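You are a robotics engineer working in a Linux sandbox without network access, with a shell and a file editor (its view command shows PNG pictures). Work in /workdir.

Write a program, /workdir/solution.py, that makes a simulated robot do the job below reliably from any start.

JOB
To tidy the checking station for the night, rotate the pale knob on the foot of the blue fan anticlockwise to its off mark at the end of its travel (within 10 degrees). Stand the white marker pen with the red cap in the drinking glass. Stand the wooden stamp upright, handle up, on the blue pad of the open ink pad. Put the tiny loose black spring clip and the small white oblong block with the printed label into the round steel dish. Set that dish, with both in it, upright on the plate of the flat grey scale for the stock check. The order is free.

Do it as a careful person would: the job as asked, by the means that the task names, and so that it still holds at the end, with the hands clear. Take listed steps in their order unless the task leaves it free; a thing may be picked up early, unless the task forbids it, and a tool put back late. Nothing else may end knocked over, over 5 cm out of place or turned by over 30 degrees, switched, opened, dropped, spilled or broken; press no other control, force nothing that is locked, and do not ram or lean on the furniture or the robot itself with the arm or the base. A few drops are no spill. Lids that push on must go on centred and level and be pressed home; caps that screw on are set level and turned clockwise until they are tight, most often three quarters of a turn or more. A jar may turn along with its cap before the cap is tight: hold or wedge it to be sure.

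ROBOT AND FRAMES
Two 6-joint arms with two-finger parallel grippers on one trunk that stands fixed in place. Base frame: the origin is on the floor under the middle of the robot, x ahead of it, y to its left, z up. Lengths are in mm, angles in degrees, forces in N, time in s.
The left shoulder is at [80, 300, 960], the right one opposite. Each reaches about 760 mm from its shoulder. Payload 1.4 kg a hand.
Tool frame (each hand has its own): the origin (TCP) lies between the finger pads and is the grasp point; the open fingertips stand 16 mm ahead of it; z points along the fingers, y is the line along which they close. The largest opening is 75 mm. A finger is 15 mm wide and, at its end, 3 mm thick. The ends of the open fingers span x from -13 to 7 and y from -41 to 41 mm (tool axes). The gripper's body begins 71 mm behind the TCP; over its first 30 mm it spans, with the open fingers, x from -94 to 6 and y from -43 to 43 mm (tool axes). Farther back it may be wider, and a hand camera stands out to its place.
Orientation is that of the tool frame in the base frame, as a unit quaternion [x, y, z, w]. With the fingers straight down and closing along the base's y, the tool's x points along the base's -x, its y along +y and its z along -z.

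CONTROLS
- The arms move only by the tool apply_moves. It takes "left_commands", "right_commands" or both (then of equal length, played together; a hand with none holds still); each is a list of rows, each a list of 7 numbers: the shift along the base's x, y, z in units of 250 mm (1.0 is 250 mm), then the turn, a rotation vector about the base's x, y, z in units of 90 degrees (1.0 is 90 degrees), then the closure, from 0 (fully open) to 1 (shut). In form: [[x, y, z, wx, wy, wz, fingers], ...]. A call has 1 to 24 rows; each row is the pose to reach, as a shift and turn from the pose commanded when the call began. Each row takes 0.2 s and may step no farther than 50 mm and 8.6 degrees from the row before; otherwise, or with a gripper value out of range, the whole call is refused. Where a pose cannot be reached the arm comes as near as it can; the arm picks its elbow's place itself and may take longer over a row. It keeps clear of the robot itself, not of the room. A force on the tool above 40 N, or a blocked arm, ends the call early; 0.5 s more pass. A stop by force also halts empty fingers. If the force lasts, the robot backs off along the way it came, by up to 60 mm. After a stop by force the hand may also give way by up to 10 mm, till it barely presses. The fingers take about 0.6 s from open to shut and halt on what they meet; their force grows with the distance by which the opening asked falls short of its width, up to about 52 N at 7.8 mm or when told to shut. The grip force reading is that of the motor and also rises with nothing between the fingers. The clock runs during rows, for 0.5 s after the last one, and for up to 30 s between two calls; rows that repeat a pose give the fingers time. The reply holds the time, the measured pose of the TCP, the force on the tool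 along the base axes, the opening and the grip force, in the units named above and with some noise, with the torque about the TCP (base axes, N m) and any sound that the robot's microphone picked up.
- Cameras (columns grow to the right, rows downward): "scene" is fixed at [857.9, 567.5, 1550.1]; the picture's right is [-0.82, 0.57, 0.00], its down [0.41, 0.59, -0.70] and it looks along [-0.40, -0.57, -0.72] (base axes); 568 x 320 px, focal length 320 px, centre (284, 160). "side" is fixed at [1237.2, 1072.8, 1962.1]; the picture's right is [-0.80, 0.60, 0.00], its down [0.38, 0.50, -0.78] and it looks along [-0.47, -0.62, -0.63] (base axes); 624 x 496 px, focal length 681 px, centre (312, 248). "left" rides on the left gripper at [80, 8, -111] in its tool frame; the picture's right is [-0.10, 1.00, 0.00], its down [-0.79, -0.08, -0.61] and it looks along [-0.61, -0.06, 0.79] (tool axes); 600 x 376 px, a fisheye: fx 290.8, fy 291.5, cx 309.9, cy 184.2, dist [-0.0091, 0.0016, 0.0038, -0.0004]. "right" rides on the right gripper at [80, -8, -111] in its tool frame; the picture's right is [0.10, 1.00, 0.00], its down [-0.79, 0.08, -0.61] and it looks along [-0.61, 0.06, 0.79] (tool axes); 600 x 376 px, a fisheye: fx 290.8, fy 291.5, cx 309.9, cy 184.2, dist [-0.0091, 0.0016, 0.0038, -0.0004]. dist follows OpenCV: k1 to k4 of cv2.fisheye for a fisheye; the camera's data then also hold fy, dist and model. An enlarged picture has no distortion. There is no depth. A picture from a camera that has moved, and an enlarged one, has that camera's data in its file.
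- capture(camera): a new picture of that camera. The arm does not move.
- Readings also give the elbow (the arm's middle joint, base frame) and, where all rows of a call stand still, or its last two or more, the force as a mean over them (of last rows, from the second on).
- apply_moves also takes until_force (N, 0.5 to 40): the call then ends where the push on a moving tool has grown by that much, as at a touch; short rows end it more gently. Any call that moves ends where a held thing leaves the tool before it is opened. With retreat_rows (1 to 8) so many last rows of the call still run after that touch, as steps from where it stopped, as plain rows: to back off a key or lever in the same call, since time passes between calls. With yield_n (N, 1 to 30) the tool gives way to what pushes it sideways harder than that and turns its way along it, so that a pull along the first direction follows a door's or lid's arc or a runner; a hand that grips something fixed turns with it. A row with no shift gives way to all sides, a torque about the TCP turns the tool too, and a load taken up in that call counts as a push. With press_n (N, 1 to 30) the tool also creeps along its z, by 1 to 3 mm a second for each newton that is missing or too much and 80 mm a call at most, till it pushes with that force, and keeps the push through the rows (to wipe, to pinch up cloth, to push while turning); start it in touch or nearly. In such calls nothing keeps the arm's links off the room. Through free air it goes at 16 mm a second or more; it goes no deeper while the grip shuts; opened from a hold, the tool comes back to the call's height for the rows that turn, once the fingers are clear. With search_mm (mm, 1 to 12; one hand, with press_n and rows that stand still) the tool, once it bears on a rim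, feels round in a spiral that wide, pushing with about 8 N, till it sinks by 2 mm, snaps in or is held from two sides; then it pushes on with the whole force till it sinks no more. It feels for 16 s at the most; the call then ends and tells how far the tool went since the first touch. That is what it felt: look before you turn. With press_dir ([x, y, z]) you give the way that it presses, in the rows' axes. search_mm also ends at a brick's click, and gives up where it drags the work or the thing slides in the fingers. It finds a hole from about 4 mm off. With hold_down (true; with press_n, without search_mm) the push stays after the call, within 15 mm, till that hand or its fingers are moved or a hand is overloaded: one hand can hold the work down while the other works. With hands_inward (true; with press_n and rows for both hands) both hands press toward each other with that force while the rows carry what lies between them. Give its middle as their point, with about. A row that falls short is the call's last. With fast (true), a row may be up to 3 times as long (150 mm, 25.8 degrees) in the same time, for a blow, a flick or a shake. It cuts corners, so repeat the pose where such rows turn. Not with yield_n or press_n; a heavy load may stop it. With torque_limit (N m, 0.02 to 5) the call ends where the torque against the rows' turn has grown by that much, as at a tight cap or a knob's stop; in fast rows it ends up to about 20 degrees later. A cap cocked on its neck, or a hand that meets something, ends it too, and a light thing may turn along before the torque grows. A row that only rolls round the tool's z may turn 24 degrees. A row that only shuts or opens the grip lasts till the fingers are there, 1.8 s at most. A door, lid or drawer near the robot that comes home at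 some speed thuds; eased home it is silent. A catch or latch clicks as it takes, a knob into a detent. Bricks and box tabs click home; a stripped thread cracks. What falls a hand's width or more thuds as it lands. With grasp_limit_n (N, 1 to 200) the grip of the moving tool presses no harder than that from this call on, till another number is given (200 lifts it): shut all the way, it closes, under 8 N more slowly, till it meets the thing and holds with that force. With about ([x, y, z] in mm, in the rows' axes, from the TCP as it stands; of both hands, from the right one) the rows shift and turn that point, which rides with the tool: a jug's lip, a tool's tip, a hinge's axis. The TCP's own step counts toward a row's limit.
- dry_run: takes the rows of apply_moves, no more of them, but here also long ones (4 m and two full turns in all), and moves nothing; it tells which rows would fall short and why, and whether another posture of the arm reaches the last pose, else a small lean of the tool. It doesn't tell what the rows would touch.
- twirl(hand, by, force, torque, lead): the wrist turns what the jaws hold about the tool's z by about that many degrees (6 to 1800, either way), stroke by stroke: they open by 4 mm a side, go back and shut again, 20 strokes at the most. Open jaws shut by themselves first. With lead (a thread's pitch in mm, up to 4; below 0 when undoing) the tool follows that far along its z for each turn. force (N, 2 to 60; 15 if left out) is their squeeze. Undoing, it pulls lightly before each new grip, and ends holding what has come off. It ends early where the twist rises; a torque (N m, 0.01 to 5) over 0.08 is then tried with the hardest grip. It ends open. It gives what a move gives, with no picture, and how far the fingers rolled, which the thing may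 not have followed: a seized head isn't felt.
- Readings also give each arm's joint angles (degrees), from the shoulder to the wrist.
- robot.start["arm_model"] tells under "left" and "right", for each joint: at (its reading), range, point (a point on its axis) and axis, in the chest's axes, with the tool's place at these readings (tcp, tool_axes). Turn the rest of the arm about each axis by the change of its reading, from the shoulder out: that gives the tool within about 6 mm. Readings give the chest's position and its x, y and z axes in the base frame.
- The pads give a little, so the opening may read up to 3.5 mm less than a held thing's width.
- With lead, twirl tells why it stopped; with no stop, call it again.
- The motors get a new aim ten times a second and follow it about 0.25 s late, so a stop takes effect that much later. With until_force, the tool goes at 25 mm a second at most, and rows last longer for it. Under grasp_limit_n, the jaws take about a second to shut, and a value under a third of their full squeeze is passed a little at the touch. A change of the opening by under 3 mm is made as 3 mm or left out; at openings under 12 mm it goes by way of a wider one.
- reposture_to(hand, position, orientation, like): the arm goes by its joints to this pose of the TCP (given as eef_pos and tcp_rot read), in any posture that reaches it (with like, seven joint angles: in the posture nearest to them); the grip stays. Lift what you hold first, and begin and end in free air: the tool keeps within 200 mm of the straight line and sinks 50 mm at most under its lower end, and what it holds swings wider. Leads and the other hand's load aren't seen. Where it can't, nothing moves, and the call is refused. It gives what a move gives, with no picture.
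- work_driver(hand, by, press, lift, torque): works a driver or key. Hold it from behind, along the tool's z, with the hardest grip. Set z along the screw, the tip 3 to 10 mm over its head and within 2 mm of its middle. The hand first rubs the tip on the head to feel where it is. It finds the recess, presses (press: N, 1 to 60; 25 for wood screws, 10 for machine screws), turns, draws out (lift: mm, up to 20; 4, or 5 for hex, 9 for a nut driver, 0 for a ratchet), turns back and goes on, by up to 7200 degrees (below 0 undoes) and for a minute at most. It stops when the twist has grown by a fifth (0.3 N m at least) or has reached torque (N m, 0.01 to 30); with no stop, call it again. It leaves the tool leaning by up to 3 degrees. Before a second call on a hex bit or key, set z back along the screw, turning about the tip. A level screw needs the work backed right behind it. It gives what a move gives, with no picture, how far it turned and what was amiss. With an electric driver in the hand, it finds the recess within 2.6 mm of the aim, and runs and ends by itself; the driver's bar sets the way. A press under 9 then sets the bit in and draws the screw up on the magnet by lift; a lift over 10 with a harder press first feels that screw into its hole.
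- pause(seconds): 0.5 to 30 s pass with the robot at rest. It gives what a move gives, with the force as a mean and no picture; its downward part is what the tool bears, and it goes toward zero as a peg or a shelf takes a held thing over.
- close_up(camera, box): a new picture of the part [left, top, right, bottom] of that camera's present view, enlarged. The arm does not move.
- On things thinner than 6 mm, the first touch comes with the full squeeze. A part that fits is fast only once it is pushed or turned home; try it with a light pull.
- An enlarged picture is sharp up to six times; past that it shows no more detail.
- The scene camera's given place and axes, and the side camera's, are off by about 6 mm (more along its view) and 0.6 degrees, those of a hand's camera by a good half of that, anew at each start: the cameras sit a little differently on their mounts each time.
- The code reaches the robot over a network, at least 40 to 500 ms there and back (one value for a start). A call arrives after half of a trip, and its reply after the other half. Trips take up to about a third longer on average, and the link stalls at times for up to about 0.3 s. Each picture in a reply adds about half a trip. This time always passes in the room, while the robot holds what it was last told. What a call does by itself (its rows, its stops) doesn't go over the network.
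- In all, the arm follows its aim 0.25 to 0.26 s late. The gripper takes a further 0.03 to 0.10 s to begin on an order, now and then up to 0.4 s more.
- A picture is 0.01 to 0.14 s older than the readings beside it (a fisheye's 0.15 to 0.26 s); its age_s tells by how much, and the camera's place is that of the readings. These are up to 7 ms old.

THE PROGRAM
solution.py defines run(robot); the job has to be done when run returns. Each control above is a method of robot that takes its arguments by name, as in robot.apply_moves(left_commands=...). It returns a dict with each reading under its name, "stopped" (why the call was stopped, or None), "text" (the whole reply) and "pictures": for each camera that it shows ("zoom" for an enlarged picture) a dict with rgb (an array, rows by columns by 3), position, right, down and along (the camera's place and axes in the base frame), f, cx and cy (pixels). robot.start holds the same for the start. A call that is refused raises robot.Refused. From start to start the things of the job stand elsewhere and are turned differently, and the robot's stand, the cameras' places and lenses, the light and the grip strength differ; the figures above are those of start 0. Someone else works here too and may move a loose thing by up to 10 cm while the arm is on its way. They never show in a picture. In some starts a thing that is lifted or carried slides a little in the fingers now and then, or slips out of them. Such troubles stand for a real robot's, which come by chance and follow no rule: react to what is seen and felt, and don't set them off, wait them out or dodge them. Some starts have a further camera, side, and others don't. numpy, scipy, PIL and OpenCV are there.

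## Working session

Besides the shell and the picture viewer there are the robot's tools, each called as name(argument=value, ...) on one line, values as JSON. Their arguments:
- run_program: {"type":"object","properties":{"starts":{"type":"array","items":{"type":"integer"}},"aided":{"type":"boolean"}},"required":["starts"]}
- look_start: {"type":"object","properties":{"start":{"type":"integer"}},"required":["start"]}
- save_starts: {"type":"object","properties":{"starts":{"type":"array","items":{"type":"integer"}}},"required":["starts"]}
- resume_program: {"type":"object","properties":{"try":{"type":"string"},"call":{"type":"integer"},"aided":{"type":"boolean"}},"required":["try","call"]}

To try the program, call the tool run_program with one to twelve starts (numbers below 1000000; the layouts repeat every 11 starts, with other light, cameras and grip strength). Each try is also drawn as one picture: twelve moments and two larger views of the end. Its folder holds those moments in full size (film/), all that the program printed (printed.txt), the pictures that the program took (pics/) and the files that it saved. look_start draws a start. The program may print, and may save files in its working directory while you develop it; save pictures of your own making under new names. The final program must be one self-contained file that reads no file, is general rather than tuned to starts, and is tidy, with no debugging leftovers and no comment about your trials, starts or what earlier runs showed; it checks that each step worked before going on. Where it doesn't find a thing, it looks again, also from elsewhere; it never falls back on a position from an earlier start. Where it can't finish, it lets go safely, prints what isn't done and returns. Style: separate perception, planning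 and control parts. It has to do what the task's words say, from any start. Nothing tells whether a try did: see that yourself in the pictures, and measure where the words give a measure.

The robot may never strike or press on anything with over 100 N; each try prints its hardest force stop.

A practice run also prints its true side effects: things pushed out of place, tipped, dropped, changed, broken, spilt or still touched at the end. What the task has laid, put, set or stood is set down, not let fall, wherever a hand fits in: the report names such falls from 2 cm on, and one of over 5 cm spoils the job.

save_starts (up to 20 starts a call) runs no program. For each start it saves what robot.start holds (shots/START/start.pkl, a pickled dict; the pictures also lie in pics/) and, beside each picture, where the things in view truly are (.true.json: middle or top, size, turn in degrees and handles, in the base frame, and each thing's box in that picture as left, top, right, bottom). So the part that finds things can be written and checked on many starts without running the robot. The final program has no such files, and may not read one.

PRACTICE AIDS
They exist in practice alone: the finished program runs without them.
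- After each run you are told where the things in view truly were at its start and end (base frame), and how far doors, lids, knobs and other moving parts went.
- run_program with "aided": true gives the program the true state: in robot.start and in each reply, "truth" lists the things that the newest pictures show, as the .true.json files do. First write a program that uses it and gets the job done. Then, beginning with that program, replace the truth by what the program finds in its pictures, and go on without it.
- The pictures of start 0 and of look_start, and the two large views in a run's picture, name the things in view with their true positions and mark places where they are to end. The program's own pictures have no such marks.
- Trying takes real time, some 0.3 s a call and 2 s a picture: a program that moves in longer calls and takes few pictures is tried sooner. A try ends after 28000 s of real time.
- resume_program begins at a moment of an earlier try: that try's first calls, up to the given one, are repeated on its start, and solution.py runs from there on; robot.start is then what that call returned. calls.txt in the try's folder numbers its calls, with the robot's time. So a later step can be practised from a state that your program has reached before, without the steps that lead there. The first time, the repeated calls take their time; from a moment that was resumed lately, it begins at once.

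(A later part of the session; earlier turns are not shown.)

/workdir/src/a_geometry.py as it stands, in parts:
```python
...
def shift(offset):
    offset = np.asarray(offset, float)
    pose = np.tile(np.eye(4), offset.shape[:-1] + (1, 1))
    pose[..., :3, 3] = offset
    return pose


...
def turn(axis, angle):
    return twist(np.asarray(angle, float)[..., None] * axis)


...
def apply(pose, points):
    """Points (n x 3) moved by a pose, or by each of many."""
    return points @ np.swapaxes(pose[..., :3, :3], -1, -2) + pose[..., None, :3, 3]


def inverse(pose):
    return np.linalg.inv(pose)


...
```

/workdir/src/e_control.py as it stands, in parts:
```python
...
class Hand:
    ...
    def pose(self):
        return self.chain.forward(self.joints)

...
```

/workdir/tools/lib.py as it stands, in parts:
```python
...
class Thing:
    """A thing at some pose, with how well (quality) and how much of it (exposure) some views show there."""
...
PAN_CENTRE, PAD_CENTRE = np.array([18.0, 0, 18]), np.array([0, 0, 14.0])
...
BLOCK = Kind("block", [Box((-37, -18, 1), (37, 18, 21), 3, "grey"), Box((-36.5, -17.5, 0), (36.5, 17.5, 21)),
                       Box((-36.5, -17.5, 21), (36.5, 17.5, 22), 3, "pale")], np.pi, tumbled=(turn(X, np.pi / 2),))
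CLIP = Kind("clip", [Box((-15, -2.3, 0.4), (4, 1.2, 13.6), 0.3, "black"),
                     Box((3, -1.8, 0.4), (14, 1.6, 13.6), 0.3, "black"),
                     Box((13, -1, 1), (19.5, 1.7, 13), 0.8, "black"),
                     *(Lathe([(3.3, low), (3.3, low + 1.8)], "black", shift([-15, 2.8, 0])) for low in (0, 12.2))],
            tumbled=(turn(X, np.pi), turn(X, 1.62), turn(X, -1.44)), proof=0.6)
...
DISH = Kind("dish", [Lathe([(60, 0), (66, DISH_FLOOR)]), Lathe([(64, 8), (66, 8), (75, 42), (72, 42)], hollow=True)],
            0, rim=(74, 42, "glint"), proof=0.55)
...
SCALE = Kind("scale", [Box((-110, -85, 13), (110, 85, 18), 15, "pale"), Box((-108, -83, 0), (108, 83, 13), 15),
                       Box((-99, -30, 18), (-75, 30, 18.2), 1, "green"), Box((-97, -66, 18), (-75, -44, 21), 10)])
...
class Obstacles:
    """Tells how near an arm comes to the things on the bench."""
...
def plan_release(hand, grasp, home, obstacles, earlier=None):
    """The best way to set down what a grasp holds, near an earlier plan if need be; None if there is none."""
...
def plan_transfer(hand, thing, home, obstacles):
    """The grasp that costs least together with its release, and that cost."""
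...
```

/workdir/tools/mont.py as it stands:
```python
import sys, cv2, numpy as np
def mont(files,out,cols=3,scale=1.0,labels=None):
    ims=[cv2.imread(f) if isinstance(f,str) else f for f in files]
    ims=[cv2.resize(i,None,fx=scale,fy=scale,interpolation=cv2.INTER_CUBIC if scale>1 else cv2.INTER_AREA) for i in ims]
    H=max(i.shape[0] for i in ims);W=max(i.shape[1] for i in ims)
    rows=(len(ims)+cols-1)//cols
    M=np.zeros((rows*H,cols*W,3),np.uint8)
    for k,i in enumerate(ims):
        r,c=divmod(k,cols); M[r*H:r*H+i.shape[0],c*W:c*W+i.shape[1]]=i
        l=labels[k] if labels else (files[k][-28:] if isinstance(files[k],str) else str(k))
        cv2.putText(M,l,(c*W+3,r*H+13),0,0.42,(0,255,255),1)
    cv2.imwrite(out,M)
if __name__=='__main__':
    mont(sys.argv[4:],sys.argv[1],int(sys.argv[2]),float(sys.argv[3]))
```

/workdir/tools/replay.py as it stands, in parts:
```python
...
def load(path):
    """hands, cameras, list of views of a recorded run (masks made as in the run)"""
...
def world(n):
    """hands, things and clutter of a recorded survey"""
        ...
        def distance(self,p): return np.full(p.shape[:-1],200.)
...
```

```bash
cd /workdir && cat > /tmp/c8.py <<'E'
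import sys; sys.path.insert(0,'/workdir/tools')
from replay import *
for n in range(100+int(sys.argv[1]),111,2):
    hands,T,cl=world(n); ob=Obstacles(T.values(),cl); t0=time.process_time()
    h,(g,c)=min(((h,plan_transfer(h,T[CLIP],T[DISH],ob)) for h in hands.values()),key=lambda p:p[1][1])
    r=plan_release(h,g,T[DISH],ob); clip=Thing(CLIP,r.pose@g.load.pose); rel=inverse(T[DISH].pose)@clip.pose
    out=f"{n} clip {c:.1f} off {np.linalg.norm(rel[:2,3]):.0f} |"
    for yaw in (0.4,2.5):
        T[DISH]=Thing(DISH,T[SCALE].pose@shift(PAN_CENTRE)@turn(Z,yaw)); T[CLIP]=Thing(CLIP,T[DISH].pose@rel); ob=Obstacles(T.values(),cl)
        h,(g,c)=min(((h,plan_transfer(h,T[BLOCK],T[DISH],ob)) for h in hands.values()),key=lambda p:p[1][1])
        r=plan_release(h,g,T[DISH],ob); b=Thing(BLOCK,r.pose@g.load.pose)
        out+=f" block {c:.1f} off {np.linalg.norm((b.middle-T[DISH].place)[:2]):.0f} gap {b.distance(apply(T[CLIP].pose,CLIP.skin)).min():.0f} wall {T[DISH].distance(apply(b.pose,BLOCK.skin)+12*Z).min():.0f};"
    print(out,f"{time.process_time()-t0:.0f}s",flush=True)
E
(OMP_NUM_THREADS=1 python /tmp/c8.py 0 & OMP_NUM_THREADS=1 python /tmp/c8.py 1; wait)
```

```text
101 clip 4.6 off 41 | block 0.3 off 14 gap 12 wall 12; block 0.2 off 14 gap 16 wall 12; 14s
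100 clip 4.8 off 21 | block 4.1 off 28 gap 9 wall 6; block 4.7 off 27 gap 10 wall 9; 26s
103 clip 7.1 off 21 | block 5.2 off 30 gap 11 wall 9; block 5.0 off 30 gap 12 wall 9; 13s
102 clip 3.0 off 22 | block 1.3 off 27 gap 18 wall 12; block 1.3 off 27 gap 18 wall 12; 18s
105 clip 1.7 off 39 | block 0.6 off 14 gap 20 wall 12; block 0.7 off 14 gap 11 wall 12; 17s
104 clip 6.0 off 18 | block 3.3 off 27 gap 16 wall 9; block 3.1 off 24 gap 22 wall 13; 9s
107 clip 3.0 off 22 | block 1.3 off 27 gap 18 wall 12; block 1.3 off 27 gap 18 wall 12; 18s
106 clip 2.1 off 41 | block 0.7 off 14 gap 21 wall 12; block 0.9 off 15 gap 19 wall 12; 12s
109 clip 2.1 off 38 | block 0.6 off 14 gap 28 wall 12; block 0.6 off 14 gap 26 wall 12; 14s
108 clip 5.9 off 21 | block 5.1 off 30 gap 12 wall 9; block 5.7 off 27 gap 10 wall 9; 14s
110 clip 3.4 off 38 | block 1.7 off 14 gap 18 wall 12; block 1.7 off 14 gap 17 wall 12; 8s
```

run_program(starts=[130,131,132,133,134,135,136,137,138,139,140,141], aided=true)

```text
start 130: the program ran to its end; ended at 583 s after 346 calls; force stops 0; side effects: none; picture: runs/020_start130/film.png
truly, at the start (base frame, mm): desk fan speed dial middle [743.0, -127.0, 807.0], turned to 80.0 degrees (shut 0.0, open 120.0); marker pen middle [403.0, 222.0, 769.0], turned 176.0 degrees; tumbler middle [706.0, 227.0, 806.0], turned -94.0 degrees; rubber stamp middle [528.0, 265.0, 799.0], turned 54.0 degrees; ink pad top [464.0, 130.0, 774.0], turned -90.0 degrees; spare clip middle [652.0, 0.0, 767.0], turned -90.0 degrees; steel parts dish middle [463.0, -280.0, 781.0], turned -74.0 degrees; LED driver middle [600.0, -230.0, 771.0], turned -90.0 degrees; check scale pan top [503.0, -50.0, 778.0], turned -90.0 degrees; ink pad middle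 [500.0, 130.0, 768.0], turned -90.0 degrees; check scale tare button middle [399.0, -105.0, 779.0], slid to -0.0 (shut 0.0, open 2.0); check scale middle [485.0, -50.0, 769.0], turned -90.0 degrees; spring clip middle [683.0, 473.0, 783.0], turned to -0.0 degrees (shut 0.0, open 145.0); downlight housing middle [665.0, 550.0, 780.0], turned -77.0 degrees; housing's polybag middle [682.0, 538.0, 775.0]; desk fan middle [783.0, -184.0, 959.0], turned -145.0 degrees
truly, at the end (base frame, mm): desk fan speed dial middle [743.0, -127.0, 807.0], turned to 0.6 degrees (shut 0.0, open 120.0); marker pen middle [718.0, 229.0, 832.0], turned -180.0 degrees; tumbler middle [706.0, 227.0, 806.0], turned -94.0 degrees; rubber stamp middle [460.0, 131.0, 813.0], turned 90.0 degrees; ink pad top [464.0, 130.0, 774.0], turned -90.0 degrees; spare clip middle [512.0, -36.0, 799.0], turned -72.0 degrees; steel parts dish middle [502.0, -51.0, 799.0], turned -53.0 degrees; LED driver middle [491.0, -74.0, 803.0], turned 137.0 degrees; check scale pan top [503.0, -50.0, 778.0], turned -90.0 degrees; check scale tare button middle [399.0, -105.0, 779.0], slid to -0.0 (shut 0.0, open 2.0); ink pad middle [500.0, 130.0, 768.0], turned -90.0 degrees
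truly, parts that move: desk fan speed dial turns from 0 (shut) to 120 (open) degrees: 80 at the start, 0 to 80 on the way, 0.6 at the end; check scale tare button slides from 0 (shut) to 2 (open) mm: -0 at the start, -0 to -0 on the way, -0 at the end; spring clip turns from 0 (shut) to 145 (open) degrees: -0 at the start, -0 to -0 on the way, -0 at the end; desk fan vanes turns from 0 (shut) to 180 (open) degrees: 25913.6 at the start, 25913.6 to 347216 on the way, 347216 at the end; clear key slides from 0 (shut) to 7 (open) mm: -0 at the start, -0 to -0 on the way, -0 at the end; spring clip turns from 0 (shut) to 145 (open) degrees: -0 at the start, -0 to -0 on the way, -0 at the end; spring clip turns from 0 (shut) to 145 (open) degrees: -0 at the start, -0 to -0 on the way, -0 at the end; count key slides from 0 (shut) to 7 (open) mm: -0 at the start, -0 to -0 on the way, -0 at the end

start 131: the program ran to its end; ended at 842 s after 413 calls; force stops 0; side effects: none; picture: runs/020_start131/film.png
truly, at the start (base frame, mm): desk fan speed dial middle [693.0, -77.0, 807.0], turned to 80.0 degrees (shut 0.0, open 120.0); marker pen middle [329.0, 178.0, 769.0], turned -106.0 degrees; tumbler middle [647.0, 281.0, 806.0], turned 79.0 degrees; rubber stamp middle [553.0, 313.0, 799.0], turned -29.0 degrees; ink pad top [493.0, 160.0, 774.0], turned 82.0 degrees; spare clip middle [602.0, 50.0, 767.0], turned -90.0 degrees; steel parts dish middle [381.0, -210.0, 781.0], turned 50.0 degrees; LED driver middle [550.0, -180.0, 771.0], turned -90.0 degrees; check scale pan top [453.0, 0.0, 778.0], turned -90.0 degrees; ink pad middle [457.0, 165.0, 768.0], turned 82.0 degrees; check scale tare button middle [349.0, -55.0, 779.0], slid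 to -0.0 (shut 0.0, open 2.0); check scale middle [435.0, 0.0, 769.0], turned -90.0 degrees; spring clip middle [633.0, 523.0, 783.0], turned to -0.0 degrees (shut 0.0, open 145.0); desk fan middle [733.0, -134.0, 959.0], turned -145.0 degrees; count key middle [676.0, 55.0, 818.0], slid to -0.0 (shut 0.0, open 7.0); downlight housing middle [615.0, 600.0, 780.0], turned -77.0 degrees
truly, at the end (base frame, mm): desk fan speed dial middle [693.0, -77.0, 807.0], turned to 0.7 degrees (shut 0.0, open 120.0); marker pen middle [655.0, 280.0, 840.0], turned 6.0 degrees; tumbler middle [647.0, 281.0, 806.0], turned 79.0 degrees; rubber stamp middle [488.0, 163.0, 813.0], turned -105.0 degrees; ink pad top [493.0, 160.0, 774.0], turned 82.0 degrees; spare clip middle [440.0, -34.0, 799.0], turned -114.0 degrees; steel parts dish middle [452.0, 2.0, 799.0], turned 68.0 degrees; LED driver middle [461.0, 12.0, 803.0], turned 141.0 degrees; check scale pan top [453.0, 0.0, 778.0], turned -90.0 degrees; ink pad middle [457.0, 165.0, 768.0], turned 82.0 degrees; check scale tare button middle [349.0, -55.0, 779.0], slid to -0.0 (shut 0.0, open 2.0)
truly, parts that move: desk fan speed dial turns from 0 (shut) to 120 (open) degrees: 80 at the start, -0 to 80 on the way, 0.7 at the end; check scale tare button slides from 0 (shut) to 2 (open) mm: -0 at the start, -0 to -0 on the way, -0 at the end; spring clip turns from 0 (shut) to 145 (open) degrees: -0 at the start, -0 to -0 on the way, -0 at the end; count key slides from 0 (shut) to 7 (open) mm: -0 at the start, -0 to -0 on the way, -0 at the end; desk fan vanes turns from 0 (shut) to 180 (open) degrees: 26621.4 at the start, 26621.4 to 392578 on the way, 392578 at the end; clear key slides from 0 (shut) to 7 (open) mm: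 -0 at the start, -0 to -0 on the way, -0 at the end; spring clip turns from 0 (shut) to 145 (open) degrees: -0 at the start, -0 to -0 on the way, -0 at the end; spring clip turns from 0 (shut) to 145 (open) degrees: -0 at the start, -0 to -0 on the way, -0 at the end
623s pen: the pen is no longer where it was

start 132: the program ran to its end; ended at 724 s after 388 calls; force stops 0; side effects: none; picture: runs/020_start132/film.png
truly, at the start (base frame, mm): desk fan speed dial middle [743.0, -77.0, 807.0], turned to 80.0 degrees (shut 0.0, open 120.0); marker pen middle [411.0, 337.0, 769.0], turned -64.0 degrees; tumbler middle [580.0, 290.0, 806.0], turned -95.0 degrees; rubber stamp middle [568.0, 406.0, 799.0], turned -4.0 degrees; ink pad top [464.0, 180.0, 774.0], turned -90.0 degrees; spare clip middle [652.0, 50.0, 767.0], turned -90.0 degrees; steel parts dish middle [439.0, -225.0, 781.0], turned -134.0 degrees; LED driver middle [600.0, -180.0, 771.0], turned -90.0 degrees; check scale pan top [503.0, 0.0, 778.0], turned -90.0 degrees; ink pad middle [500.0, 180.0, 768.0], turned -90.0 degrees; check scale tare button middle [399.0, -55.0, 779.0], slid to -0.0 (shut 0.0, open 2.0); check scale middle [485.0, 0.0, 769.0], turned -90.0 degrees; spring clip middle [683.0, 523.0, 783.0], turned to -0.0 degrees (shut 0.0, open 145.0); count key middle [726.0, 55.0, 818.0], slid to -0.0 (shut 0.0, open 7.0); downlight housing middle [665.0, 600.0, 780.0], turned -77.0 degrees; desk fan middle [783.0, -134.0, 959.0], turned -145.0 degrees
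truly, at the end (base frame, mm): desk fan speed dial middle [743.0, -77.0, 807.0], turned to 0.6 degrees (shut 0.0, open 120.0); marker pen middle [583.0, 290.0, 840.0], turned -60.0 degrees; tumbler middle [580.0, 290.0, 806.0], turned -95.0 degrees; crate stand middle [152.0, 1965.0, 305.0], turned -90.0 degrees; rubber stamp middle [458.0, 186.0, 813.0], turned -92.0 degrees; ink pad top [464.0, 180.0, 774.0], turned -90.0 degrees; spare clip middle [478.0, -28.0, 799.0], turned -101.0 degrees; steel parts dish middle [503.0, 1.0, 799.0], turned -123.0 degrees; LED driver middle [514.0, 10.0, 803.0], turned 162.0 degrees; check scale pan top [503.0, 0.0, 778.0], turned -90.0 degrees; ink pad middle [500.0, 180.0, 768.0], turned -90.0 degrees
truly, parts that move: desk fan speed dial turns from 0 (shut) to 120 (open) degrees: 80 at the start, 0 to 80 on the way, 0.6 at the end; check scale tare button slides from 0 (shut) to 2 (open) mm: -0 at the start, -0 to -0 on the way, -0 at the end; spring clip turns from 0 (shut) to 145 (open) degrees: -0 at the start, -0 to -0 on the way, -0 at the end; count key slides from 0 (shut) to 7 (open) mm: -0 at the start, -0 to -0 on the way, -0 at the end; desk fan vanes turns from 0 (shut) to 180 (open) degrees: 26520.3 at the start, 26520.3 to 383909 on the way, 383909 at the end; spring clip turns from 0 (shut) to 145 (open) degrees: -0 at the start, -0 to -0 on the way, -0 at the end; spring clip turns from 0 (shut) to 145 (open) degrees: -0 at the start, -0 to -0 on the way, -0 at the end; clear key slides from 0 (shut) to 7 (open) mm: -0 at the start, -0 to -0 on the way, -0 at the end

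start 133: the program ran to its end; ended at 840 s after 398 calls; force stops 0; side effects: none; picture: runs/020_start133/film.png
truly, at the start (base frame, mm): desk fan speed dial middle [743.0, -127.0, 807.0], turned to 80.0 degrees (shut 0.0, open 120.0); marker pen middle [410.0, 225.0, 769.0], turned -171.0 degrees; tumbler middle [702.0, 205.0, 806.0], turned -127.0 degrees; rubber stamp middle [528.0, 242.0, 799.0], turned -83.0 degrees; ink pad top [481.0, 113.0, 774.0], turned -88.0 degrees; spare clip middle [652.0, 0.0, 767.0], turned -90.0 degrees; steel parts dish middle [428.0, -282.0, 781.0], turned 170.0 degrees; LED driver middle [572.0, -198.0, 771.0], turned 103.0 degrees; check scale pan top [503.0, -50.0, 778.0], turned -90.0 degrees; check scale tare button middle [399.0, -105.0, 779.0], slid to -0.0 (shut 0.0, open 2.0); ink pad middle [517.0, 114.0, 768.0], turned -88.0 degrees; check scale middle [485.0, -50.0, 769.0], turned -90.0 degrees; spring clip middle [683.0, 473.0, 783.0], turned to -0.0 degrees (shut 0.0, open 145.0); downlight housing middle [665.0, 550.0, 780.0], turned -77.0 degrees; housing's polybag middle [682.0, 538.0, 775.0]; desk fan middle [783.0, -184.0, 959.0], turned -145.0 degrees
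truly, at the end (base frame, mm): desk fan speed dial middle [743.0, -127.0, 807.0], turned to 0.7 degrees (shut 0.0, open 120.0); marker pen middle [723.0, 208.0, 838.0], turned -173.0 degrees; tumbler middle [702.0, 205.0, 806.0], turned -127.0 degrees; crate stand middle [152.0, 1915.0, 305.0], turned -90.0 degrees; rubber stamp middle [479.0, 111.0, 813.0], turned -92.0 degrees; ink pad top [481.0, 113.0, 774.0], turned -88.0 degrees; spare clip middle [469.0, -54.0, 795.0], turned -53.0 degrees; steel parts dish middle [503.0, -50.0, 799.0], turned -166.0 degrees; LED driver middle [524.0, -35.0, 803.0], turned -61.0 degrees; check scale pan top [503.0, -50.0, 778.0], turned -90.0 degrees; check scale tare button middle [399.0, -105.0, 779.0], slid to -0.0 (shut 0.0, open 2.0)
truly, parts that move: desk fan speed dial turns from 0 (shut) to 120 (open) degrees: 80 at the start, -0 to 80 on the way, 0.7 at the end; check scale tare button slides from 0 (shut) to 2 (open) mm: -0 at the start, -0 to -0 on the way, -0 at the end; spring clip turns from 0 (shut) to 145 (open) degrees: -0 at the start, -0 to -0 on the way, -0 at the end; desk fan vanes turns from 0 (shut) to 180 (open) degrees: 26040 at the start, 26040 to 575784 on the way, 575784 at the end; clear key slides from 0 (shut) to 7 (open) mm: -0 at the start, -0 to -0 on the way, -0 at the end; spring clip turns from 0 (shut) to 145 (open) degrees: -0 at the start, -0 to -0 on the way, -0 at the end; spring clip turns from 0 (shut) to 145 (open) degrees: -0 at the start, -0 to -0 on the way, -0 at the end; count key slides from 0 (shut) to 7 (open) mm: -0 at the start, -0 to -0 on the way, -0 at the end

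start 134: the program ran to its end; ended at 702 s after 359 calls; force stops 0; side effects: none; picture: runs/020_start134/film.png
truly, at the start (base frame, mm): desk fan speed dial middle [743.0, -177.0, 807.0], turned to 80.0 degrees (shut 0.0, open 120.0); marker pen middle [441.0, 243.0, 769.0], turned 105.0 degrees; tumbler middle [703.0, 211.0, 806.0], turned -75.0 degrees; rubber stamp middle [590.0, 257.0, 799.0], turned -87.0 degrees; ink pad top [476.0, 97.0, 774.0], turned -118.0 degrees; spare clip middle [652.0, -50.0, 767.0], turned -90.0 degrees; steel parts dish middle [430.0, -318.0, 781.0], turned -11.0 degrees; LED driver middle [563.0, -317.0, 771.0], turned 84.0 degrees; check scale pan top [503.0, -100.0, 778.0], turned -90.0 degrees; check scale tare button middle [399.0, -155.0, 779.0], slid to -0.0 (shut 0.0, open 2.0); check scale middle [485.0, -100.0, 769.0], turned -90.0 degrees; ink pad middle [508.0, 80.0, 768.0], turned -118.0 degrees; spring clip middle [683.0, 423.0, 783.0], turned to -0.0 degrees (shut 0.0, open 145.0); downlight housing middle [665.0, 500.0, 780.0], turned -77.0 degrees; housing's polybag middle [682.0, 488.0, 775.0]; spring clip middle [647.0, 577.0, 783.0], turned to -0.0 degrees (shut 0.0, open 145.0)
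truly, at the end (base frame, mm): desk fan speed dial middle [743.0, -177.0, 807.0], turned to 0.7 degrees (shut 0.0, open 120.0); marker pen middle [707.0, 209.0, 840.0], turned 134.0 degrees; tumbler middle [703.0, 211.0, 806.0], turned -75.0 degrees; crate stand middle [152.0, 1865.0, 305.0], turned -90.0 degrees; rubber stamp middle [477.0, 97.0, 813.0], turned -117.0 degrees; ink pad top [476.0, 97.0, 774.0], turned -118.0 degrees; spare clip middle [475.0, -70.0, 808.0], turned 14.0 degrees; steel parts dish middle [503.0, -99.0, 799.0], turned 14.0 degrees; LED driver middle [517.0, -98.0, 803.0], turned 60.0 degrees; check scale pan top [503.0, -100.0, 778.0], turned -90.0 degrees; check scale tare button middle [399.0, -155.0, 779.0], slid to -0.0 (shut 0.0, open 2.0)
truly, parts that move: desk fan speed dial turns from 0 (shut) to 120 (open) degrees: 80 at the start, -0 to 80 on the way, 0.7 at the end; check scale tare button slides from 0 (shut) to 2 (open) mm: -0 at the start, -0 to -0 on the way, -0 at the end; spring clip turns from 0 (shut) to 145 (open) degrees: -0 at the start, -0 to -0 on the way, -0 at the end; spring clip turns from 0 (shut) to 145 (open) degrees: -0 at the start, -0 to -0 on the way, -0 at the end; desk fan vanes turns from 0 (shut) to 180 (open) degrees: 25863.1 at the start, 25863.1 to 395500 on the way, 395500 at the end; clear key slides from 0 (shut) to 7 (open) mm: -0 at the start, -0 to -0 on the way, -0 at the end; count key slides from 0 (shut) to 7 (open) mm: -0 at the start, -0 to -0 on the way, -0 at the end; spring clip turns from 0 (shut) to 145 (open) degrees: -0 at the start, -0 to -0 on the way, -0 at the end

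start 135: the program ran to its end; ended at 617 s after 361 calls; force stops 0; side effects: none; picture: runs/020_start135/film.png
truly, at the start (base frame, mm): desk fan speed dial middle [693.0, -127.0, 807.0], turned to 80.0 degrees (shut 0.0, open 120.0); marker pen middle [326.0, 126.0, 769.0], turned -87.0 degrees; tumbler middle [596.0, 286.0, 806.0], turned -65.0 degrees; rubber stamp middle [473.0, 303.0, 799.0], turned -21.0 degrees; ink pad top [424.0, 136.0, 774.0], turned -72.0 degrees; spare clip middle [602.0, 0.0, 767.0], turned -90.0 degrees; steel parts dish middle [423.0, -282.0, 781.0], turned -89.0 degrees; LED driver middle [550.0, -230.0, 771.0], turned -90.0 degrees; check scale pan top [453.0, -50.0, 778.0], turned -90.0 degrees; ink pad middle [459.0, 147.0, 768.0], turned -72.0 degrees; check scale tare button middle [349.0, -105.0, 779.0], slid to -0.0 (shut 0.0, open 2.0); check scale middle [435.0, -50.0, 769.0], turned -90.0 degrees; spring clip middle [633.0, 473.0, 783.0], turned to -0.0 degrees (shut 0.0, open 145.0); downlight housing middle [615.0, 550.0, 780.0], turned -77.0 degrees; housing's polybag middle [632.0, 538.0, 775.0]; desk fan middle [733.0, -184.0, 959.0], turned -145.0 degrees
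truly, at the end (base frame, mm): desk fan speed dial middle [693.0, -127.0, 807.0], turned to 0.7 degrees (shut 0.0, open 120.0); marker pen middle [612.0, 272.0, 838.0], turned -41.0 degrees; tumbler middle [596.0, 286.0, 806.0], turned -65.0 degrees; crate stand middle [102.0, 1915.0, 305.0], turned -90.0 degrees; rubber stamp middle [422.0, 136.0, 813.0], turned -72.0 degrees; ink pad top [424.0, 136.0, 774.0], turned -72.0 degrees; spare clip middle [429.0, -50.0, 795.0], turned -40.0 degrees; steel parts dish middle [452.0, -49.0, 799.0], turned -67.0 degrees; LED driver middle [476.0, -40.0, 803.0], turned 122.0 degrees; check scale pan top [453.0, -50.0, 778.0], turned -90.0 degrees; check scale tare button middle [349.0, -105.0, 779.0], slid to -0.0 (shut 0.0, open 2.0); ink pad middle [459.0, 147.0, 768.0], turned -72.0 degrees
truly, parts that move: desk fan speed dial turns from 0 (shut) to 120 (open) degrees: 80 at the start, -0 to 80 on the way, 0.7 at the end; check scale tare button slides from 0 (shut) to 2 (open) mm: -0 at the start, -0 to -0 on the way, -0 at the end; spring clip turns from 0 (shut) to 145 (open) degrees: -0 at the start, -0 to -0 on the way, -0 at the end; desk fan vanes turns from 0 (shut) to 180 (open) degrees: 25610.3 at the start, 25610.3 to 314856 on the way, 314856 at the end; clear key slides from 0 (shut) to 7 (open) mm: -0 at the start, -0 to -0 on the way, -0 at the end; count key slides from 0 (shut) to 7 (open) mm: -0 at the start, -0 to -0 on the way, -0 at the end; spring clip turns from 0 (shut) to 145 (open) degrees: -0 at the start, -0 to -0 on the way, -0 at the end; spring clip turns from 0 (shut) to 145 (open) degrees: -0 at the start, -0 to -0 on the way, -0 at the end

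start 136: the program ran to its end; ended at 735 s after 356 calls; force stops 0; side effects: none; picture: runs/020_start136/film.png
truly, at the start (base frame, mm): desk fan speed dial middle [743.0, -127.0, 807.0], turned to 80.0 degrees (shut 0.0, open 120.0); marker pen middle [380.0, 170.0, 769.0], turned -90.0 degrees; tumbler middle [690.0, 154.0, 806.0], turned -74.0 degrees; rubber stamp middle [622.0, 328.0, 799.0], turned -152.0 degrees; ink pad top [521.0, 163.0, 774.0], turned -20.0 degrees; spare clip middle [652.0, 0.0, 767.0], turned -90.0 degrees; steel parts dish middle [475.0, -278.0, 781.0], turned -99.0 degrees; LED driver middle [600.0, -230.0, 771.0], turned -90.0 degrees; check scale pan top [503.0, -50.0, 778.0], turned -90.0 degrees; ink pad middle [533.0, 197.0, 768.0], turned -20.0 degrees; check scale tare button middle [399.0, -105.0, 779.0], slid to -0.0 (shut 0.0, open 2.0); check scale middle [485.0, -50.0, 769.0], turned -90.0 degrees; spring clip middle [683.0, 473.0, 783.0], turned to -0.0 degrees (shut 0.0, open 145.0); downlight housing middle [665.0, 550.0, 780.0], turned -77.0 degrees; housing's polybag middle [682.0, 538.0, 775.0]; desk fan middle [783.0, -184.0, 959.0], turned -145.0 degrees
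truly, at the end (base frame, mm): desk fan speed dial middle [743.0, -127.0, 807.0], turned to 0.7 degrees (shut 0.0, open 120.0); marker pen middle [695.0, 152.0, 840.0], turned 63.0 degrees; tumbler middle [690.0, 154.0, 806.0], turned -74.0 degrees; crate stand middle [152.0, 1915.0, 305.0], turned -90.0 degrees; rubber stamp middle [524.0, 164.0, 813.0], turned 159.0 degrees; ink pad top [521.0, 163.0, 774.0], turned -20.0 degrees; spare clip middle [461.0, -52.0, 795.0], turned -43.0 degrees; steel parts dish middle [501.0, -50.0, 799.0], turned -81.0 degrees; LED driver middle [526.0, -41.0, 803.0], turned 122.0 degrees; check scale pan top [503.0, -50.0, 778.0], turned -90.0 degrees; check scale tare button middle [399.0, -105.0, 779.0], slid to -0.0 (shut 0.0, open 2.0)
truly, parts that move: desk fan speed dial turns from 0 (shut) to 120 (open) degrees: 80 at the start, -0 to 80 on the way, 0.7 at the end; check scale tare button slides from 0 (shut) to 2 (open) mm: -0 at the start, -0 to -0 on the way, -0 at the end; spring clip turns from 0 (shut) to 145 (open) degrees: -0 at the start, -0 to -0 on the way, -0 at the end; desk fan vanes turns from 0 (shut) to 180 (open) degrees: 26090.6 at the start, 26090.6 to 390107 on the way, 390107 at the end; clear key slides from 0 (shut) to 7 (open) mm: -0 at the start, -0 to -0 on the way, -0 at the end; spring clip turns from 0 (shut) to 145 (open) degrees: -0 at the start, -0 to -0 on the way, -0 at the end; spring clip turns from 0 (shut) to 145 (open) degrees: -0 at the start, -0 to -0 on the way, -0 at the end; count key slides from 0 (shut) to 7 (open) mm: -0 at the start, -0 to -0 on the way, -0 at the end

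start 137: the program ran to its end; ended at 730 s after 411 calls; force stops 0; side effects: none; picture: runs/020_start137/film.png
truly, at the start (base frame, mm): desk fan speed dial middle [743.0, -127.0, 807.0], turned to 80.0 degrees (shut 0.0, open 120.0); marker pen middle [426.0, 263.0, 769.0], turned -143.0 degrees; tumbler middle [672.0, 127.0, 806.0], turned 114.0 degrees; rubber stamp middle [439.0, 363.0, 799.0], turned -65.0 degrees; ink pad top [443.0, 116.0, 774.0], turned -76.0 degrees; spare clip middle [652.0, 0.0, 767.0], turned -90.0 degrees; steel parts dish middle [470.0, -282.0, 781.0], turned 75.0 degrees; LED driver middle [600.0, -230.0, 771.0], turned -90.0 degrees; check scale pan top [503.0, -50.0, 778.0], turned -90.0 degrees; check scale tare button middle [399.0, -105.0, 779.0], slid to -0.0 (shut 0.0, open 2.0); ink pad middle [478.0, 125.0, 768.0], turned -76.0 degrees; check scale middle [485.0, -50.0, 769.0], turned -90.0 degrees; spring clip middle [683.0, 473.0, 783.0], turned to -0.0 degrees (shut 0.0, open 145.0); downlight housing middle [665.0, 550.0, 780.0], turned -77.0 degrees; housing's polybag middle [682.0, 538.0, 775.0]; desk fan middle [783.0, -184.0, 959.0], turned -145.0 degrees
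truly, at the end (base frame, mm): desk fan speed dial middle [743.0, -127.0, 807.0], turned to 0.7 degrees (shut 0.0, open 120.0); marker pen middle [678.0, 126.0, 840.0], turned -45.0 degrees; tumbler middle [672.0, 127.0, 806.0], turned 114.0 degrees; rubber stamp middle [438.0, 116.0, 813.0], turned -76.0 degrees; ink pad top [443.0, 116.0, 774.0], turned -76.0 degrees; spare clip middle [531.0, -16.0, 808.0], turned -31.0 degrees; steel parts dish middle [504.0, -49.0, 799.0], turned 101.0 degrees; LED driver middle [492.0, -54.0, 803.0], turned 141.0 degrees; check scale pan top [503.0, -50.0, 778.0], turned -90.0 degrees; check scale tare button middle [399.0, -105.0, 779.0], slid to -0.0 (shut 0.0, open 2.0); ink pad middle [478.0, 125.0, 768.0], turned -76.0 degrees
truly, parts that move: desk fan speed dial turns from 0 (shut) to 120 (open) degrees: 80 at the start, -0 to 80 on the way, 0.7 at the end; check scale tare button slides from 0 (shut) to 2 (open) mm: -0 at the start, -0 to -0 on the way, -0 at the end; spring clip turns from 0 (shut) to 145 (open) degrees: -0 at the start, -0 to -0 on the way, -0 at the end; desk fan vanes turns from 0 (shut) to 180 (open) degrees: 26191.7 at the start, 26191.7 to 367377 on the way, 367377 at the end; clear key slides from 0 (shut) to 7 (open) mm: -0 at the start, -0 to -0 on the way, -0 at the end; spring clip turns from 0 (shut) to 145 (open) degrees: -0 at the start, -0 to -0 on the way, -0 at the end; spring clip turns from 0 (shut) to 145 (open) degrees: -0 at the start, -0 to -0 on the way, -0 at the end; count key slides from 0 (shut) to 7 (open) mm: -0 at the start, -0 to -0 on the way, -0 at the end
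194s clip: the clip is no longer where it was

start 138: the program ran to its end; ended at 833 s after 462 calls; force stops 0; side effects: none; picture: runs/020_start138/film.png
truly, at the start (base frame, mm): desk fan speed dial middle [693.0, -277.0, 807.0], turned to 80.0 degrees (shut 0.0, open 120.0); marker pen middle [330.0, 20.0, 769.0], turned -90.0 degrees; tumbler middle [620.0, 123.0, 806.0], turned 99.0 degrees; crate stand middle [102.0, 1765.0, 305.0], turned -90.0 degrees; rubber stamp middle [328.0, 184.0, 799.0], turned -111.0 degrees; ink pad top [431.0, 54.0, 774.0], turned -89.0 degrees; spare clip middle [602.0, -150.0, 767.0], turned -90.0 degrees; steel parts dish middle [376.0, -414.0, 781.0], turned -113.0 degrees; LED driver middle [527.0, -369.0, 771.0], turned -94.0 degrees; check scale pan top [453.0, -200.0, 778.0], turned -90.0 degrees; check scale tare button middle [349.0, -255.0, 779.0], slid to -0.0 (shut 0.0, open 2.0); check scale middle [435.0, -200.0, 769.0], turned -90.0 degrees; spring clip middle [633.0, 323.0, 783.0], turned to -0.0 degrees (shut 0.0, open 145.0); downlight housing middle [615.0, 400.0, 780.0], turned -77.0 degrees; housing's polybag middle [632.0, 388.0, 775.0]; ink pad middle [467.0, 55.0, 768.0], turned -89.0 degrees
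truly, at the end (base frame, mm): desk fan speed dial middle [693.0, -277.0, 807.0], turned to 0.7 degrees (shut 0.0, open 120.0); marker pen middle [618.0, 111.0, 831.0], turned -92.0 degrees; tumbler middle [620.0, 123.0, 806.0], turned 100.0 degrees; crate stand middle [102.0, 1765.0, 305.0], turned -90.0 degrees; rubber stamp middle [430.0, 54.0, 813.0], turned -93.0 degrees; ink pad top [431.0, 54.0, 774.0], turned -89.0 degrees; spare clip middle [490.0, -203.0, 799.0], turned -106.0 degrees; steel parts dish middle [452.0, -199.0, 799.0], turned -88.0 degrees; LED driver middle [437.0, -201.0, 803.0], turned 102.0 degrees; check scale pan top [453.0, -200.0, 778.0], turned -90.0 degrees; check scale tare button middle [349.0, -255.0, 779.0], slid to -0.0 (shut 0.0, open 2.0); check scale middle [435.0, -200.0, 769.0], turned -90.0 degrees; downlight housing middle [615.0, 400.0, 780.0], turned -77.0 degrees
truly, parts that move: desk fan speed dial turns from 0 (shut) to 120 (open) degrees: 80 at the start, -0 to 80 on the way, 0.7 at the end; check scale tare button slides from 0 (shut) to 2 (open) mm: -0 at the start, -0 to -0 on the way, -0 at the end; spring clip turns from 0 (shut) to 145 (open) degrees: -0 at the start, -0 to -0 on the way, -0 at the end; clear key slides from 0 (shut) to 7 (open) mm: -0 at the start, -0 to -0 on the way, -0 at the end; count key slides from 0 (shut) to 7 (open) mm: -0 at the start, -0 to -0 on the way, -0 at the end; desk fan vanes turns from 0 (shut) to 180 (open) degrees: 25660.9 at the start, 25660.9 to 535564 on the way, 535564 at the end; spring clip turns from 0 (shut) to 145 (open) degrees: -0 at the start, -0 to -0 on the way, -0 at the end; spring clip turns from 0 (shut) to 145 (open) degrees: -0 at the start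, -0 to -0 on the way, -0 at the end

start 139: the program ran to its end; ended at 755 s after 424 calls; force stops 0; side effects: none; picture: runs/020_start139/film.png
truly, at the start (base frame, mm): desk fan speed dial middle [693.0, -77.0, 807.0], turned to 80.0 degrees (shut 0.0, open 120.0); marker pen middle [331.0, 203.0, 769.0], turned 90.0 degrees; tumbler middle [657.0, 307.0, 806.0], turned 109.0 degrees; rubber stamp middle [430.0, 383.0, 799.0], turned 63.0 degrees; ink pad top [482.0, 243.0, 774.0], turned 135.0 degrees; spare clip middle [602.0, 50.0, 767.0], turned -90.0 degrees; steel parts dish middle [426.0, -201.0, 781.0], turned -163.0 degrees; LED driver middle [550.0, -180.0, 771.0], turned -90.0 degrees; check scale pan top [453.0, 0.0, 778.0], turned -90.0 degrees; ink pad middle [456.0, 217.0, 768.0], turned 135.0 degrees; check scale tare button middle [349.0, -55.0, 779.0], slid to -0.0 (shut 0.0, open 2.0); check scale middle [435.0, 0.0, 769.0], turned -90.0 degrees; spring clip middle [633.0, 523.0, 783.0], turned to -0.0 degrees (shut 0.0, open 145.0); desk fan middle [733.0, -134.0, 959.0], turned -145.0 degrees; count key middle [676.0, 55.0, 818.0], slid to -0.0 (shut 0.0, open 7.0); downlight housing middle [615.0, 600.0, 780.0], turned -77.0 degrees
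truly, at the end (base frame, mm): desk fan speed dial middle [693.0, -77.0, 807.0], turned to 0.7 degrees (shut 0.0, open 120.0); marker pen middle [666.0, 304.0, 840.0], turned -2.0 degrees; tumbler middle [657.0, 307.0, 806.0], turned 109.0 degrees; rubber stamp middle [481.0, 245.0, 813.0], turned -44.0 degrees; ink pad top [482.0, 243.0, 774.0], turned 135.0 degrees; spare clip middle [448.0, -44.0, 799.0], turned -95.0 degrees; steel parts dish middle [456.0, -2.0, 799.0], turned -145.0 degrees; LED driver middle [466.0, 7.0, 803.0], turned 140.0 degrees; check scale pan top [453.0, 0.0, 778.0], turned -90.0 degrees; ink pad middle [456.0, 217.0, 768.0], turned 135.0 degrees
truly, parts that move: desk fan speed dial turns from 0 (shut) to 120 (open) degrees: 80 at the start, -0 to 80 on the way, 0.7 at the end; check scale tare button slides from 0 (shut) to 2 (open) mm: -0 at the start, -0 to -0 on the way, -0 at the end; spring clip turns from 0 (shut) to 145 (open) degrees: -0 at the start, -0 to -0 on the way, -0 at the end; count key slides from 0 (shut) to 7 (open) mm: -0 at the start, -0 to -0 on the way, -0 at the end; desk fan vanes turns from 0 (shut) to 180 (open) degrees: 26444.5 at the start, 26444.5 to 491061 on the way, 491061 at the end; clear key slides from 0 (shut) to 7 (open) mm: -0 at the start, -0 to -0 on the way, -0 at the end; spring clip turns from 0 (shut) to 145 (open) degrees: -0 at the start, -0 to -0 on the way, -0 at the end; spring clip turns from 0 (shut) to 145 (open) degrees: -0 at the start, -0 to -0 on the way, -0 at the end

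start 140: the program ran to its end; ended at 752 s after 348 calls; force stops 0; side effects: none; picture: runs/020_start140/film.png
truly, at the start (base frame, mm): desk fan speed dial middle [693.0, -127.0, 807.0], turned to 80.0 degrees (shut 0.0, open 120.0); marker pen middle [344.0, 185.0, 769.0], turned -89.0 degrees; tumbler middle [649.0, 173.0, 806.0], turned 131.0 degrees; rubber stamp middle [404.0, 238.0, 799.0], turned -71.0 degrees; ink pad top [512.0, 267.0, 774.0], turned -172.0 degrees; spare clip middle [602.0, 0.0, 767.0], turned -90.0 degrees; steel parts dish middle [416.0, -281.0, 781.0], turned -178.0 degrees; LED driver middle [550.0, -230.0, 771.0], turned -90.0 degrees; check scale pan top [453.0, -50.0, 778.0], turned -90.0 degrees; ink pad middle [517.0, 231.0, 768.0], turned -172.0 degrees; check scale tare button middle [349.0, -105.0, 779.0], slid to -0.0 (shut 0.0, open 2.0); check scale middle [435.0, -50.0, 769.0], turned -90.0 degrees; spring clip middle [633.0, 473.0, 783.0], turned to -0.0 degrees (shut 0.0, open 145.0); downlight housing middle [615.0, 550.0, 780.0], turned -77.0 degrees; housing's polybag middle [632.0, 538.0, 775.0]; desk fan middle [733.0, -184.0, 959.0], turned -145.0 degrees
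truly, at the end (base frame, mm): desk fan speed dial middle [693.0, -127.0, 807.0], turned to 0.7 degrees (shut 0.0, open 120.0); marker pen middle [656.0, 170.0, 840.0], turned 4.0 degrees; tumbler middle [649.0, 173.0, 806.0], turned 131.0 degrees; rubber stamp middle [514.0, 265.0, 813.0], turned 6.0 degrees; ink pad top [512.0, 267.0, 774.0], turned -173.0 degrees; spare clip middle [429.0, -63.0, 799.0], turned -71.0 degrees; steel parts dish middle [446.0, -52.0, 799.0], turned -155.0 degrees; LED driver middle [470.0, -42.0, 803.0], turned 121.0 degrees; check scale pan top [453.0, -50.0, 778.0], turned -90.0 degrees; check scale tare button middle [349.0, -105.0, 779.0], slid to -0.0 (shut 0.0, open 2.0); ink pad middle [517.0, 231.0, 768.0], turned -173.0 degrees; downlight housing middle [615.0, 550.0, 780.0], turned -77.0 degrees
truly, parts that move: desk fan speed dial turns from 0 (shut) to 120 (open) degrees: 80 at the start, -0 to 80 on the way, 0.7 at the end; check scale tare button slides from 0 (shut) to 2 (open) mm: -0 at the start, -0 to -0 on the way, -0 at the end; spring clip turns from 0 (shut) to 145 (open) degrees: -0 at the start, -0 to -0 on the way, -0 at the end; desk fan vanes turns from 0 (shut) to 180 (open) degrees: 25913.6 at the start, 25913.6 to 386328 on the way, 386328 at the end; clear key slides from 0 (shut) to 7 (open) mm: -0 at the start, -0 to -0 on the way, -0 at the end; count key slides from 0 (shut) to 7 (open) mm: -0 at the start, -0 to -0 on the way, -0 at the end; spring clip turns from 0 (shut) to 145 (open) degrees: -0 at the start, -0 to -0 on the way, -0 at the end; spring clip turns from 0 (shut) to 145 (open) degrees: -0 at the start, -0 to -0 on the way, -0 at the end

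start 141: the program ran to its end; ended at 688 s after 371 calls; force stops 0; side effects: none; picture: runs/020_start141/film.png
truly, at the start (base frame, mm): desk fan speed dial middle [743.0, -127.0, 807.0], turned to 80.0 degrees (shut 0.0, open 120.0); marker pen middle [403.0, 222.0, 769.0], turned 176.0 degrees; tumbler middle [706.0, 227.0, 806.0], turned -94.0 degrees; rubber stamp middle [528.0, 265.0, 799.0], turned 54.0 degrees; ink pad top [464.0, 130.0, 774.0], turned -90.0 degrees; spare clip middle [652.0, 0.0, 767.0], turned -90.0 degrees; steel parts dish middle [463.0, -280.0, 781.0], turned -74.0 degrees; LED driver middle [600.0, -230.0, 771.0], turned -90.0 degrees; check scale pan top [503.0, -50.0, 778.0], turned -90.0 degrees; check scale tare button middle [399.0, -105.0, 779.0], slid to -0.0 (shut 0.0, open 2.0); ink pad middle [500.0, 130.0, 768.0], turned -90.0 degrees; check scale middle [485.0, -50.0, 769.0], turned -90.0 degrees; spring clip middle [683.0, 473.0, 783.0], turned to -0.0 degrees (shut 0.0, open 145.0); downlight housing middle [665.0, 550.0, 780.0], turned -77.0 degrees; housing's polybag middle [682.0, 538.0, 775.0]; desk fan middle [783.0, -184.0, 959.0], turned -145.0 degrees
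truly, at the end (base frame, mm): desk fan speed dial middle [743.0, -127.0, 807.0], turned to 0.7 degrees (shut 0.0, open 120.0); marker pen middle [718.0, 231.0, 832.0], turned -176.0 degrees; tumbler middle [706.0, 227.0, 806.0], turned -94.0 degrees; rubber stamp middle [459.0, 133.0, 813.0], turned 90.0 degrees; ink pad top [464.0, 130.0, 774.0], turned -90.0 degrees; spare clip middle [467.0, -60.0, 795.0], turned -29.0 degrees; steel parts dish middle [500.0, -50.0, 799.0], turned -53.0 degrees; LED driver middle [515.0, -30.0, 803.0], turned 143.0 degrees; check scale pan top [503.0, -50.0, 778.0], turned -90.0 degrees; check scale tare button middle [399.0, -105.0, 779.0], slid to -0.0 (shut 0.0, open 2.0); ink pad middle [500.0, 130.0, 768.0], turned -90.0 degrees
truly, parts that move: desk fan speed dial turns from 0 (shut) to 120 (open) degrees: 80 at the start, -0 to 80 on the way, 0.7 at the end; check scale tare button slides from 0 (shut) to 2 (open) mm: -0 at the start, -0 to -0 on the way, -0 at the end; spring clip turns from 0 (shut) to 145 (open) degrees: -0 at the start, -0 to -0 on the way, -0 at the end; desk fan vanes turns from 0 (shut) to 180 (open) degrees: 26393.9 at the start, 26393.9 to 378364 on the way, 378364 at the end; clear key slides from 0 (shut) to 7 (open) mm: -0 at the start, -0 to -0 on the way, -0 at the end; spring clip turns from 0 (shut) to 145 (open) degrees: -0 at the start, -0 to -0 on the way, -0 at the end; spring clip turns from 0 (shut) to 145 (open) degrees: -0 at the start, -0 to -0 on the way, -0 at the end; count key slides from 0 (shut) to 7 (open) mm: -0 at the start, -0 to -0 on the way, -0 at the end
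```

```bash
cd /workdir && for s in 134 137 141; do grep -E "match clip|plan_transfer clip.* of|lower|choose_release" runs/020_start$s/log.txt | head -9 | cut -c1-170; echo; done; for d in runs/020_start*; do echo -n "$d: "; grep read_knob $d/log.txt | sed -E 's/.*setting ([-0-9.]+) true ([-0-9.]+).*/\1(\2)/' | tr '\n' ' '; echo; done; python tools/mont.py v/m.png 6 0.8 $(for s in 134 137 141 133; do ls runs/020_start$s/fit_*match_clip_0.jpg | tail -3; done)
```

```text
[32 55s] plan_transfer clip 6.5 of 11.8 l [635. -48. 776.] p50 j5 -3 j6 -2 r10 
[32 55s] plan_transfer clip 4.7 of 4.7 r [635. -49. 781.] p38 j5 20 j6 49 r8 
[32 55s] plan_transfer clip 7.6 of 7.6 l [636. -47. 776.] p50 j5 -16 j6 -14 r6 
[32 55s] plan_transfer clip 9.1 of 9.1 r [635. -49. 782.] p34 j5 15 j6 50 r1 
[83 168s] plan_transfer clip 6.5 of 11.9 l [635. -48. 776.] p50 j5 -3 j6 -2 r10 
[83 168s] plan_transfer clip 4.7 of 4.7 r [635. -49. 781.] p38 j5 19 j6 49 r8 
[90 182s] match clip [643.7 -47.1 767. ] yaw -33 tilt 0 q0.96 e1.4 v1 moved [1.3 1.9 0. ] 0.8d true [652. -50. 767.] 
[90 182s] plan_transfer clip 6.5 of 11.9 l [637. -46. 776.] p50 j5 -2 j6 -1 r10 
[90 182s] plan_transfer clip 4.7 of 4.7 r [636. -47. 781.] p38 j5 19 j6 49 r8 

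[32 51s] plan_transfer clip 2.9 of 3.9 l [644.  24. 778.] p40 j5 -5 j6 -4 r6 
[32 51s] plan_transfer clip 3.8 of 3.8 l [644.  24. 778.] p40 j5 -9 j6 -5 r5 
[85 158s] plan_transfer clip 2.9 of 3.9 l [644.  24. 778.] p40 j5 -5 j6 -4 r6 
[104 185s] match clip [652.6  24.  767. ] yaw -31 tilt 0 q0.93 e1.4 v1 moved [1.5 1.  0. ] 0.2d true [652.   0. 767.] 
[104 185s] plan_transfer clip 2.9 of 4.0 l [646.  25. 778.] p40 j5 -5 j6 -4 r6 
[111 197s] plan_transfer clip 3.1 of 4.2 l [647.  24. 778.] p40 j5 -6 j6 -6 r5 
[122 210s] match clip [670.4  30.1 767. ] yaw 132 tilt 0 q0.19 e1.4 v1 moved [16.7  7.1  0. ] 164.4d true [663. -94. 767.] 
[131 222s] match clip [678.2  24.4 767. ] yaw -49 tilt 180 q0.20 e2.8 v2 moved [24.4  1.5 -0. ] 180.0d true [663. -94. 767.] 
[136 231s] match clip [667.  -70.3 767. ] yaw -34 tilt 0 q0.97 e1.4 v1 moved [-0.6  0.1  0. ] 0.8d true [663. -94. 767.] 

[32 52s] plan_transfer clip 3.0 of 3.9 l [643.  19. 778.] p40 j5 -4 j6 -5 r6 
[32 52s] plan_transfer clip 4.0 of 4.0 l [643.  19. 778.] p40 j5 -9 j6 -6 r4 
[85 163s] plan_transfer clip 3.0 of 3.9 l [643.  19. 778.] p40 j5 -4 j6 -5 r6 
[104 191s] match clip [650.1  19.6 767. ] yaw -32 tilt 0 q0.93 e1.4 v1 moved [0.  1.6 0. ] 0.7d true [652.   0. 767.] 
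[104 191s] plan_transfer clip 2.9 of 3.8 l [643.  21. 778.] p40 j5 -5 j6 -5 r6 
[118 214s] choose_release 0.9 l [ 444. -246.  793.] p52 j5 13 j6 11 r14 
[123 220s] choose_release 0.9 l [ 444. -247.  793.] p52 j5 13 j6 11 r13 
[132 236s] lower rests at -2.3 off [ 2.3 -2.  -2.3] 
[144 252s] match clip [ 455.  -250.7  784.3] yaw -33 tilt 12 q0.81 e1.4 v1 moved [ 2.7 -0.8  0. ] 7.4d true [ 450. -269.  781.] 

runs/020_start130: 75.9(80.0) 0.0(0.6) 2.1(0.6) 
runs/020_start131: 78.5(80.0) 36.1(34.7) 3.4(0.7) 2.0(0.7) 
runs/020_start132: 78.3(80.0) 21.7(19.9) 1.8(0.6) 2.0(0.6) 
runs/020_start133: 75.7(80.0) 43.7(43.2) 0.2(0.7) 0.5(0.7) 
runs/020_start134: 77.1(80.0) 1.0(0.7) 1.5(0.7) 
runs/020_start135: 79.5(80.0) 2.4(0.7) -0.1(0.7) 
runs/020_start136: 72.2(80.0) -0.1(0.7) 1.5(0.7) 
runs/020_start137: 74.1(80.0) 2.0(0.7) 4.3(0.7) 
runs/020_start138: 76.3(80.0) 59.3(60.2) 17.1(16.6) 0.8(0.7) 1.0(0.7) 
runs/020_start139: 79.8(80.0) 43.6(41.4) 12.0(0.7) 3.6(0.7) 2.0(0.7) 
runs/020_start140: 80.0(80.0) 4.1(0.7) 1.9(0.7) 
runs/020_start141: 75.3(80.0) 1.1(0.7) 1.7(0.7) 
```

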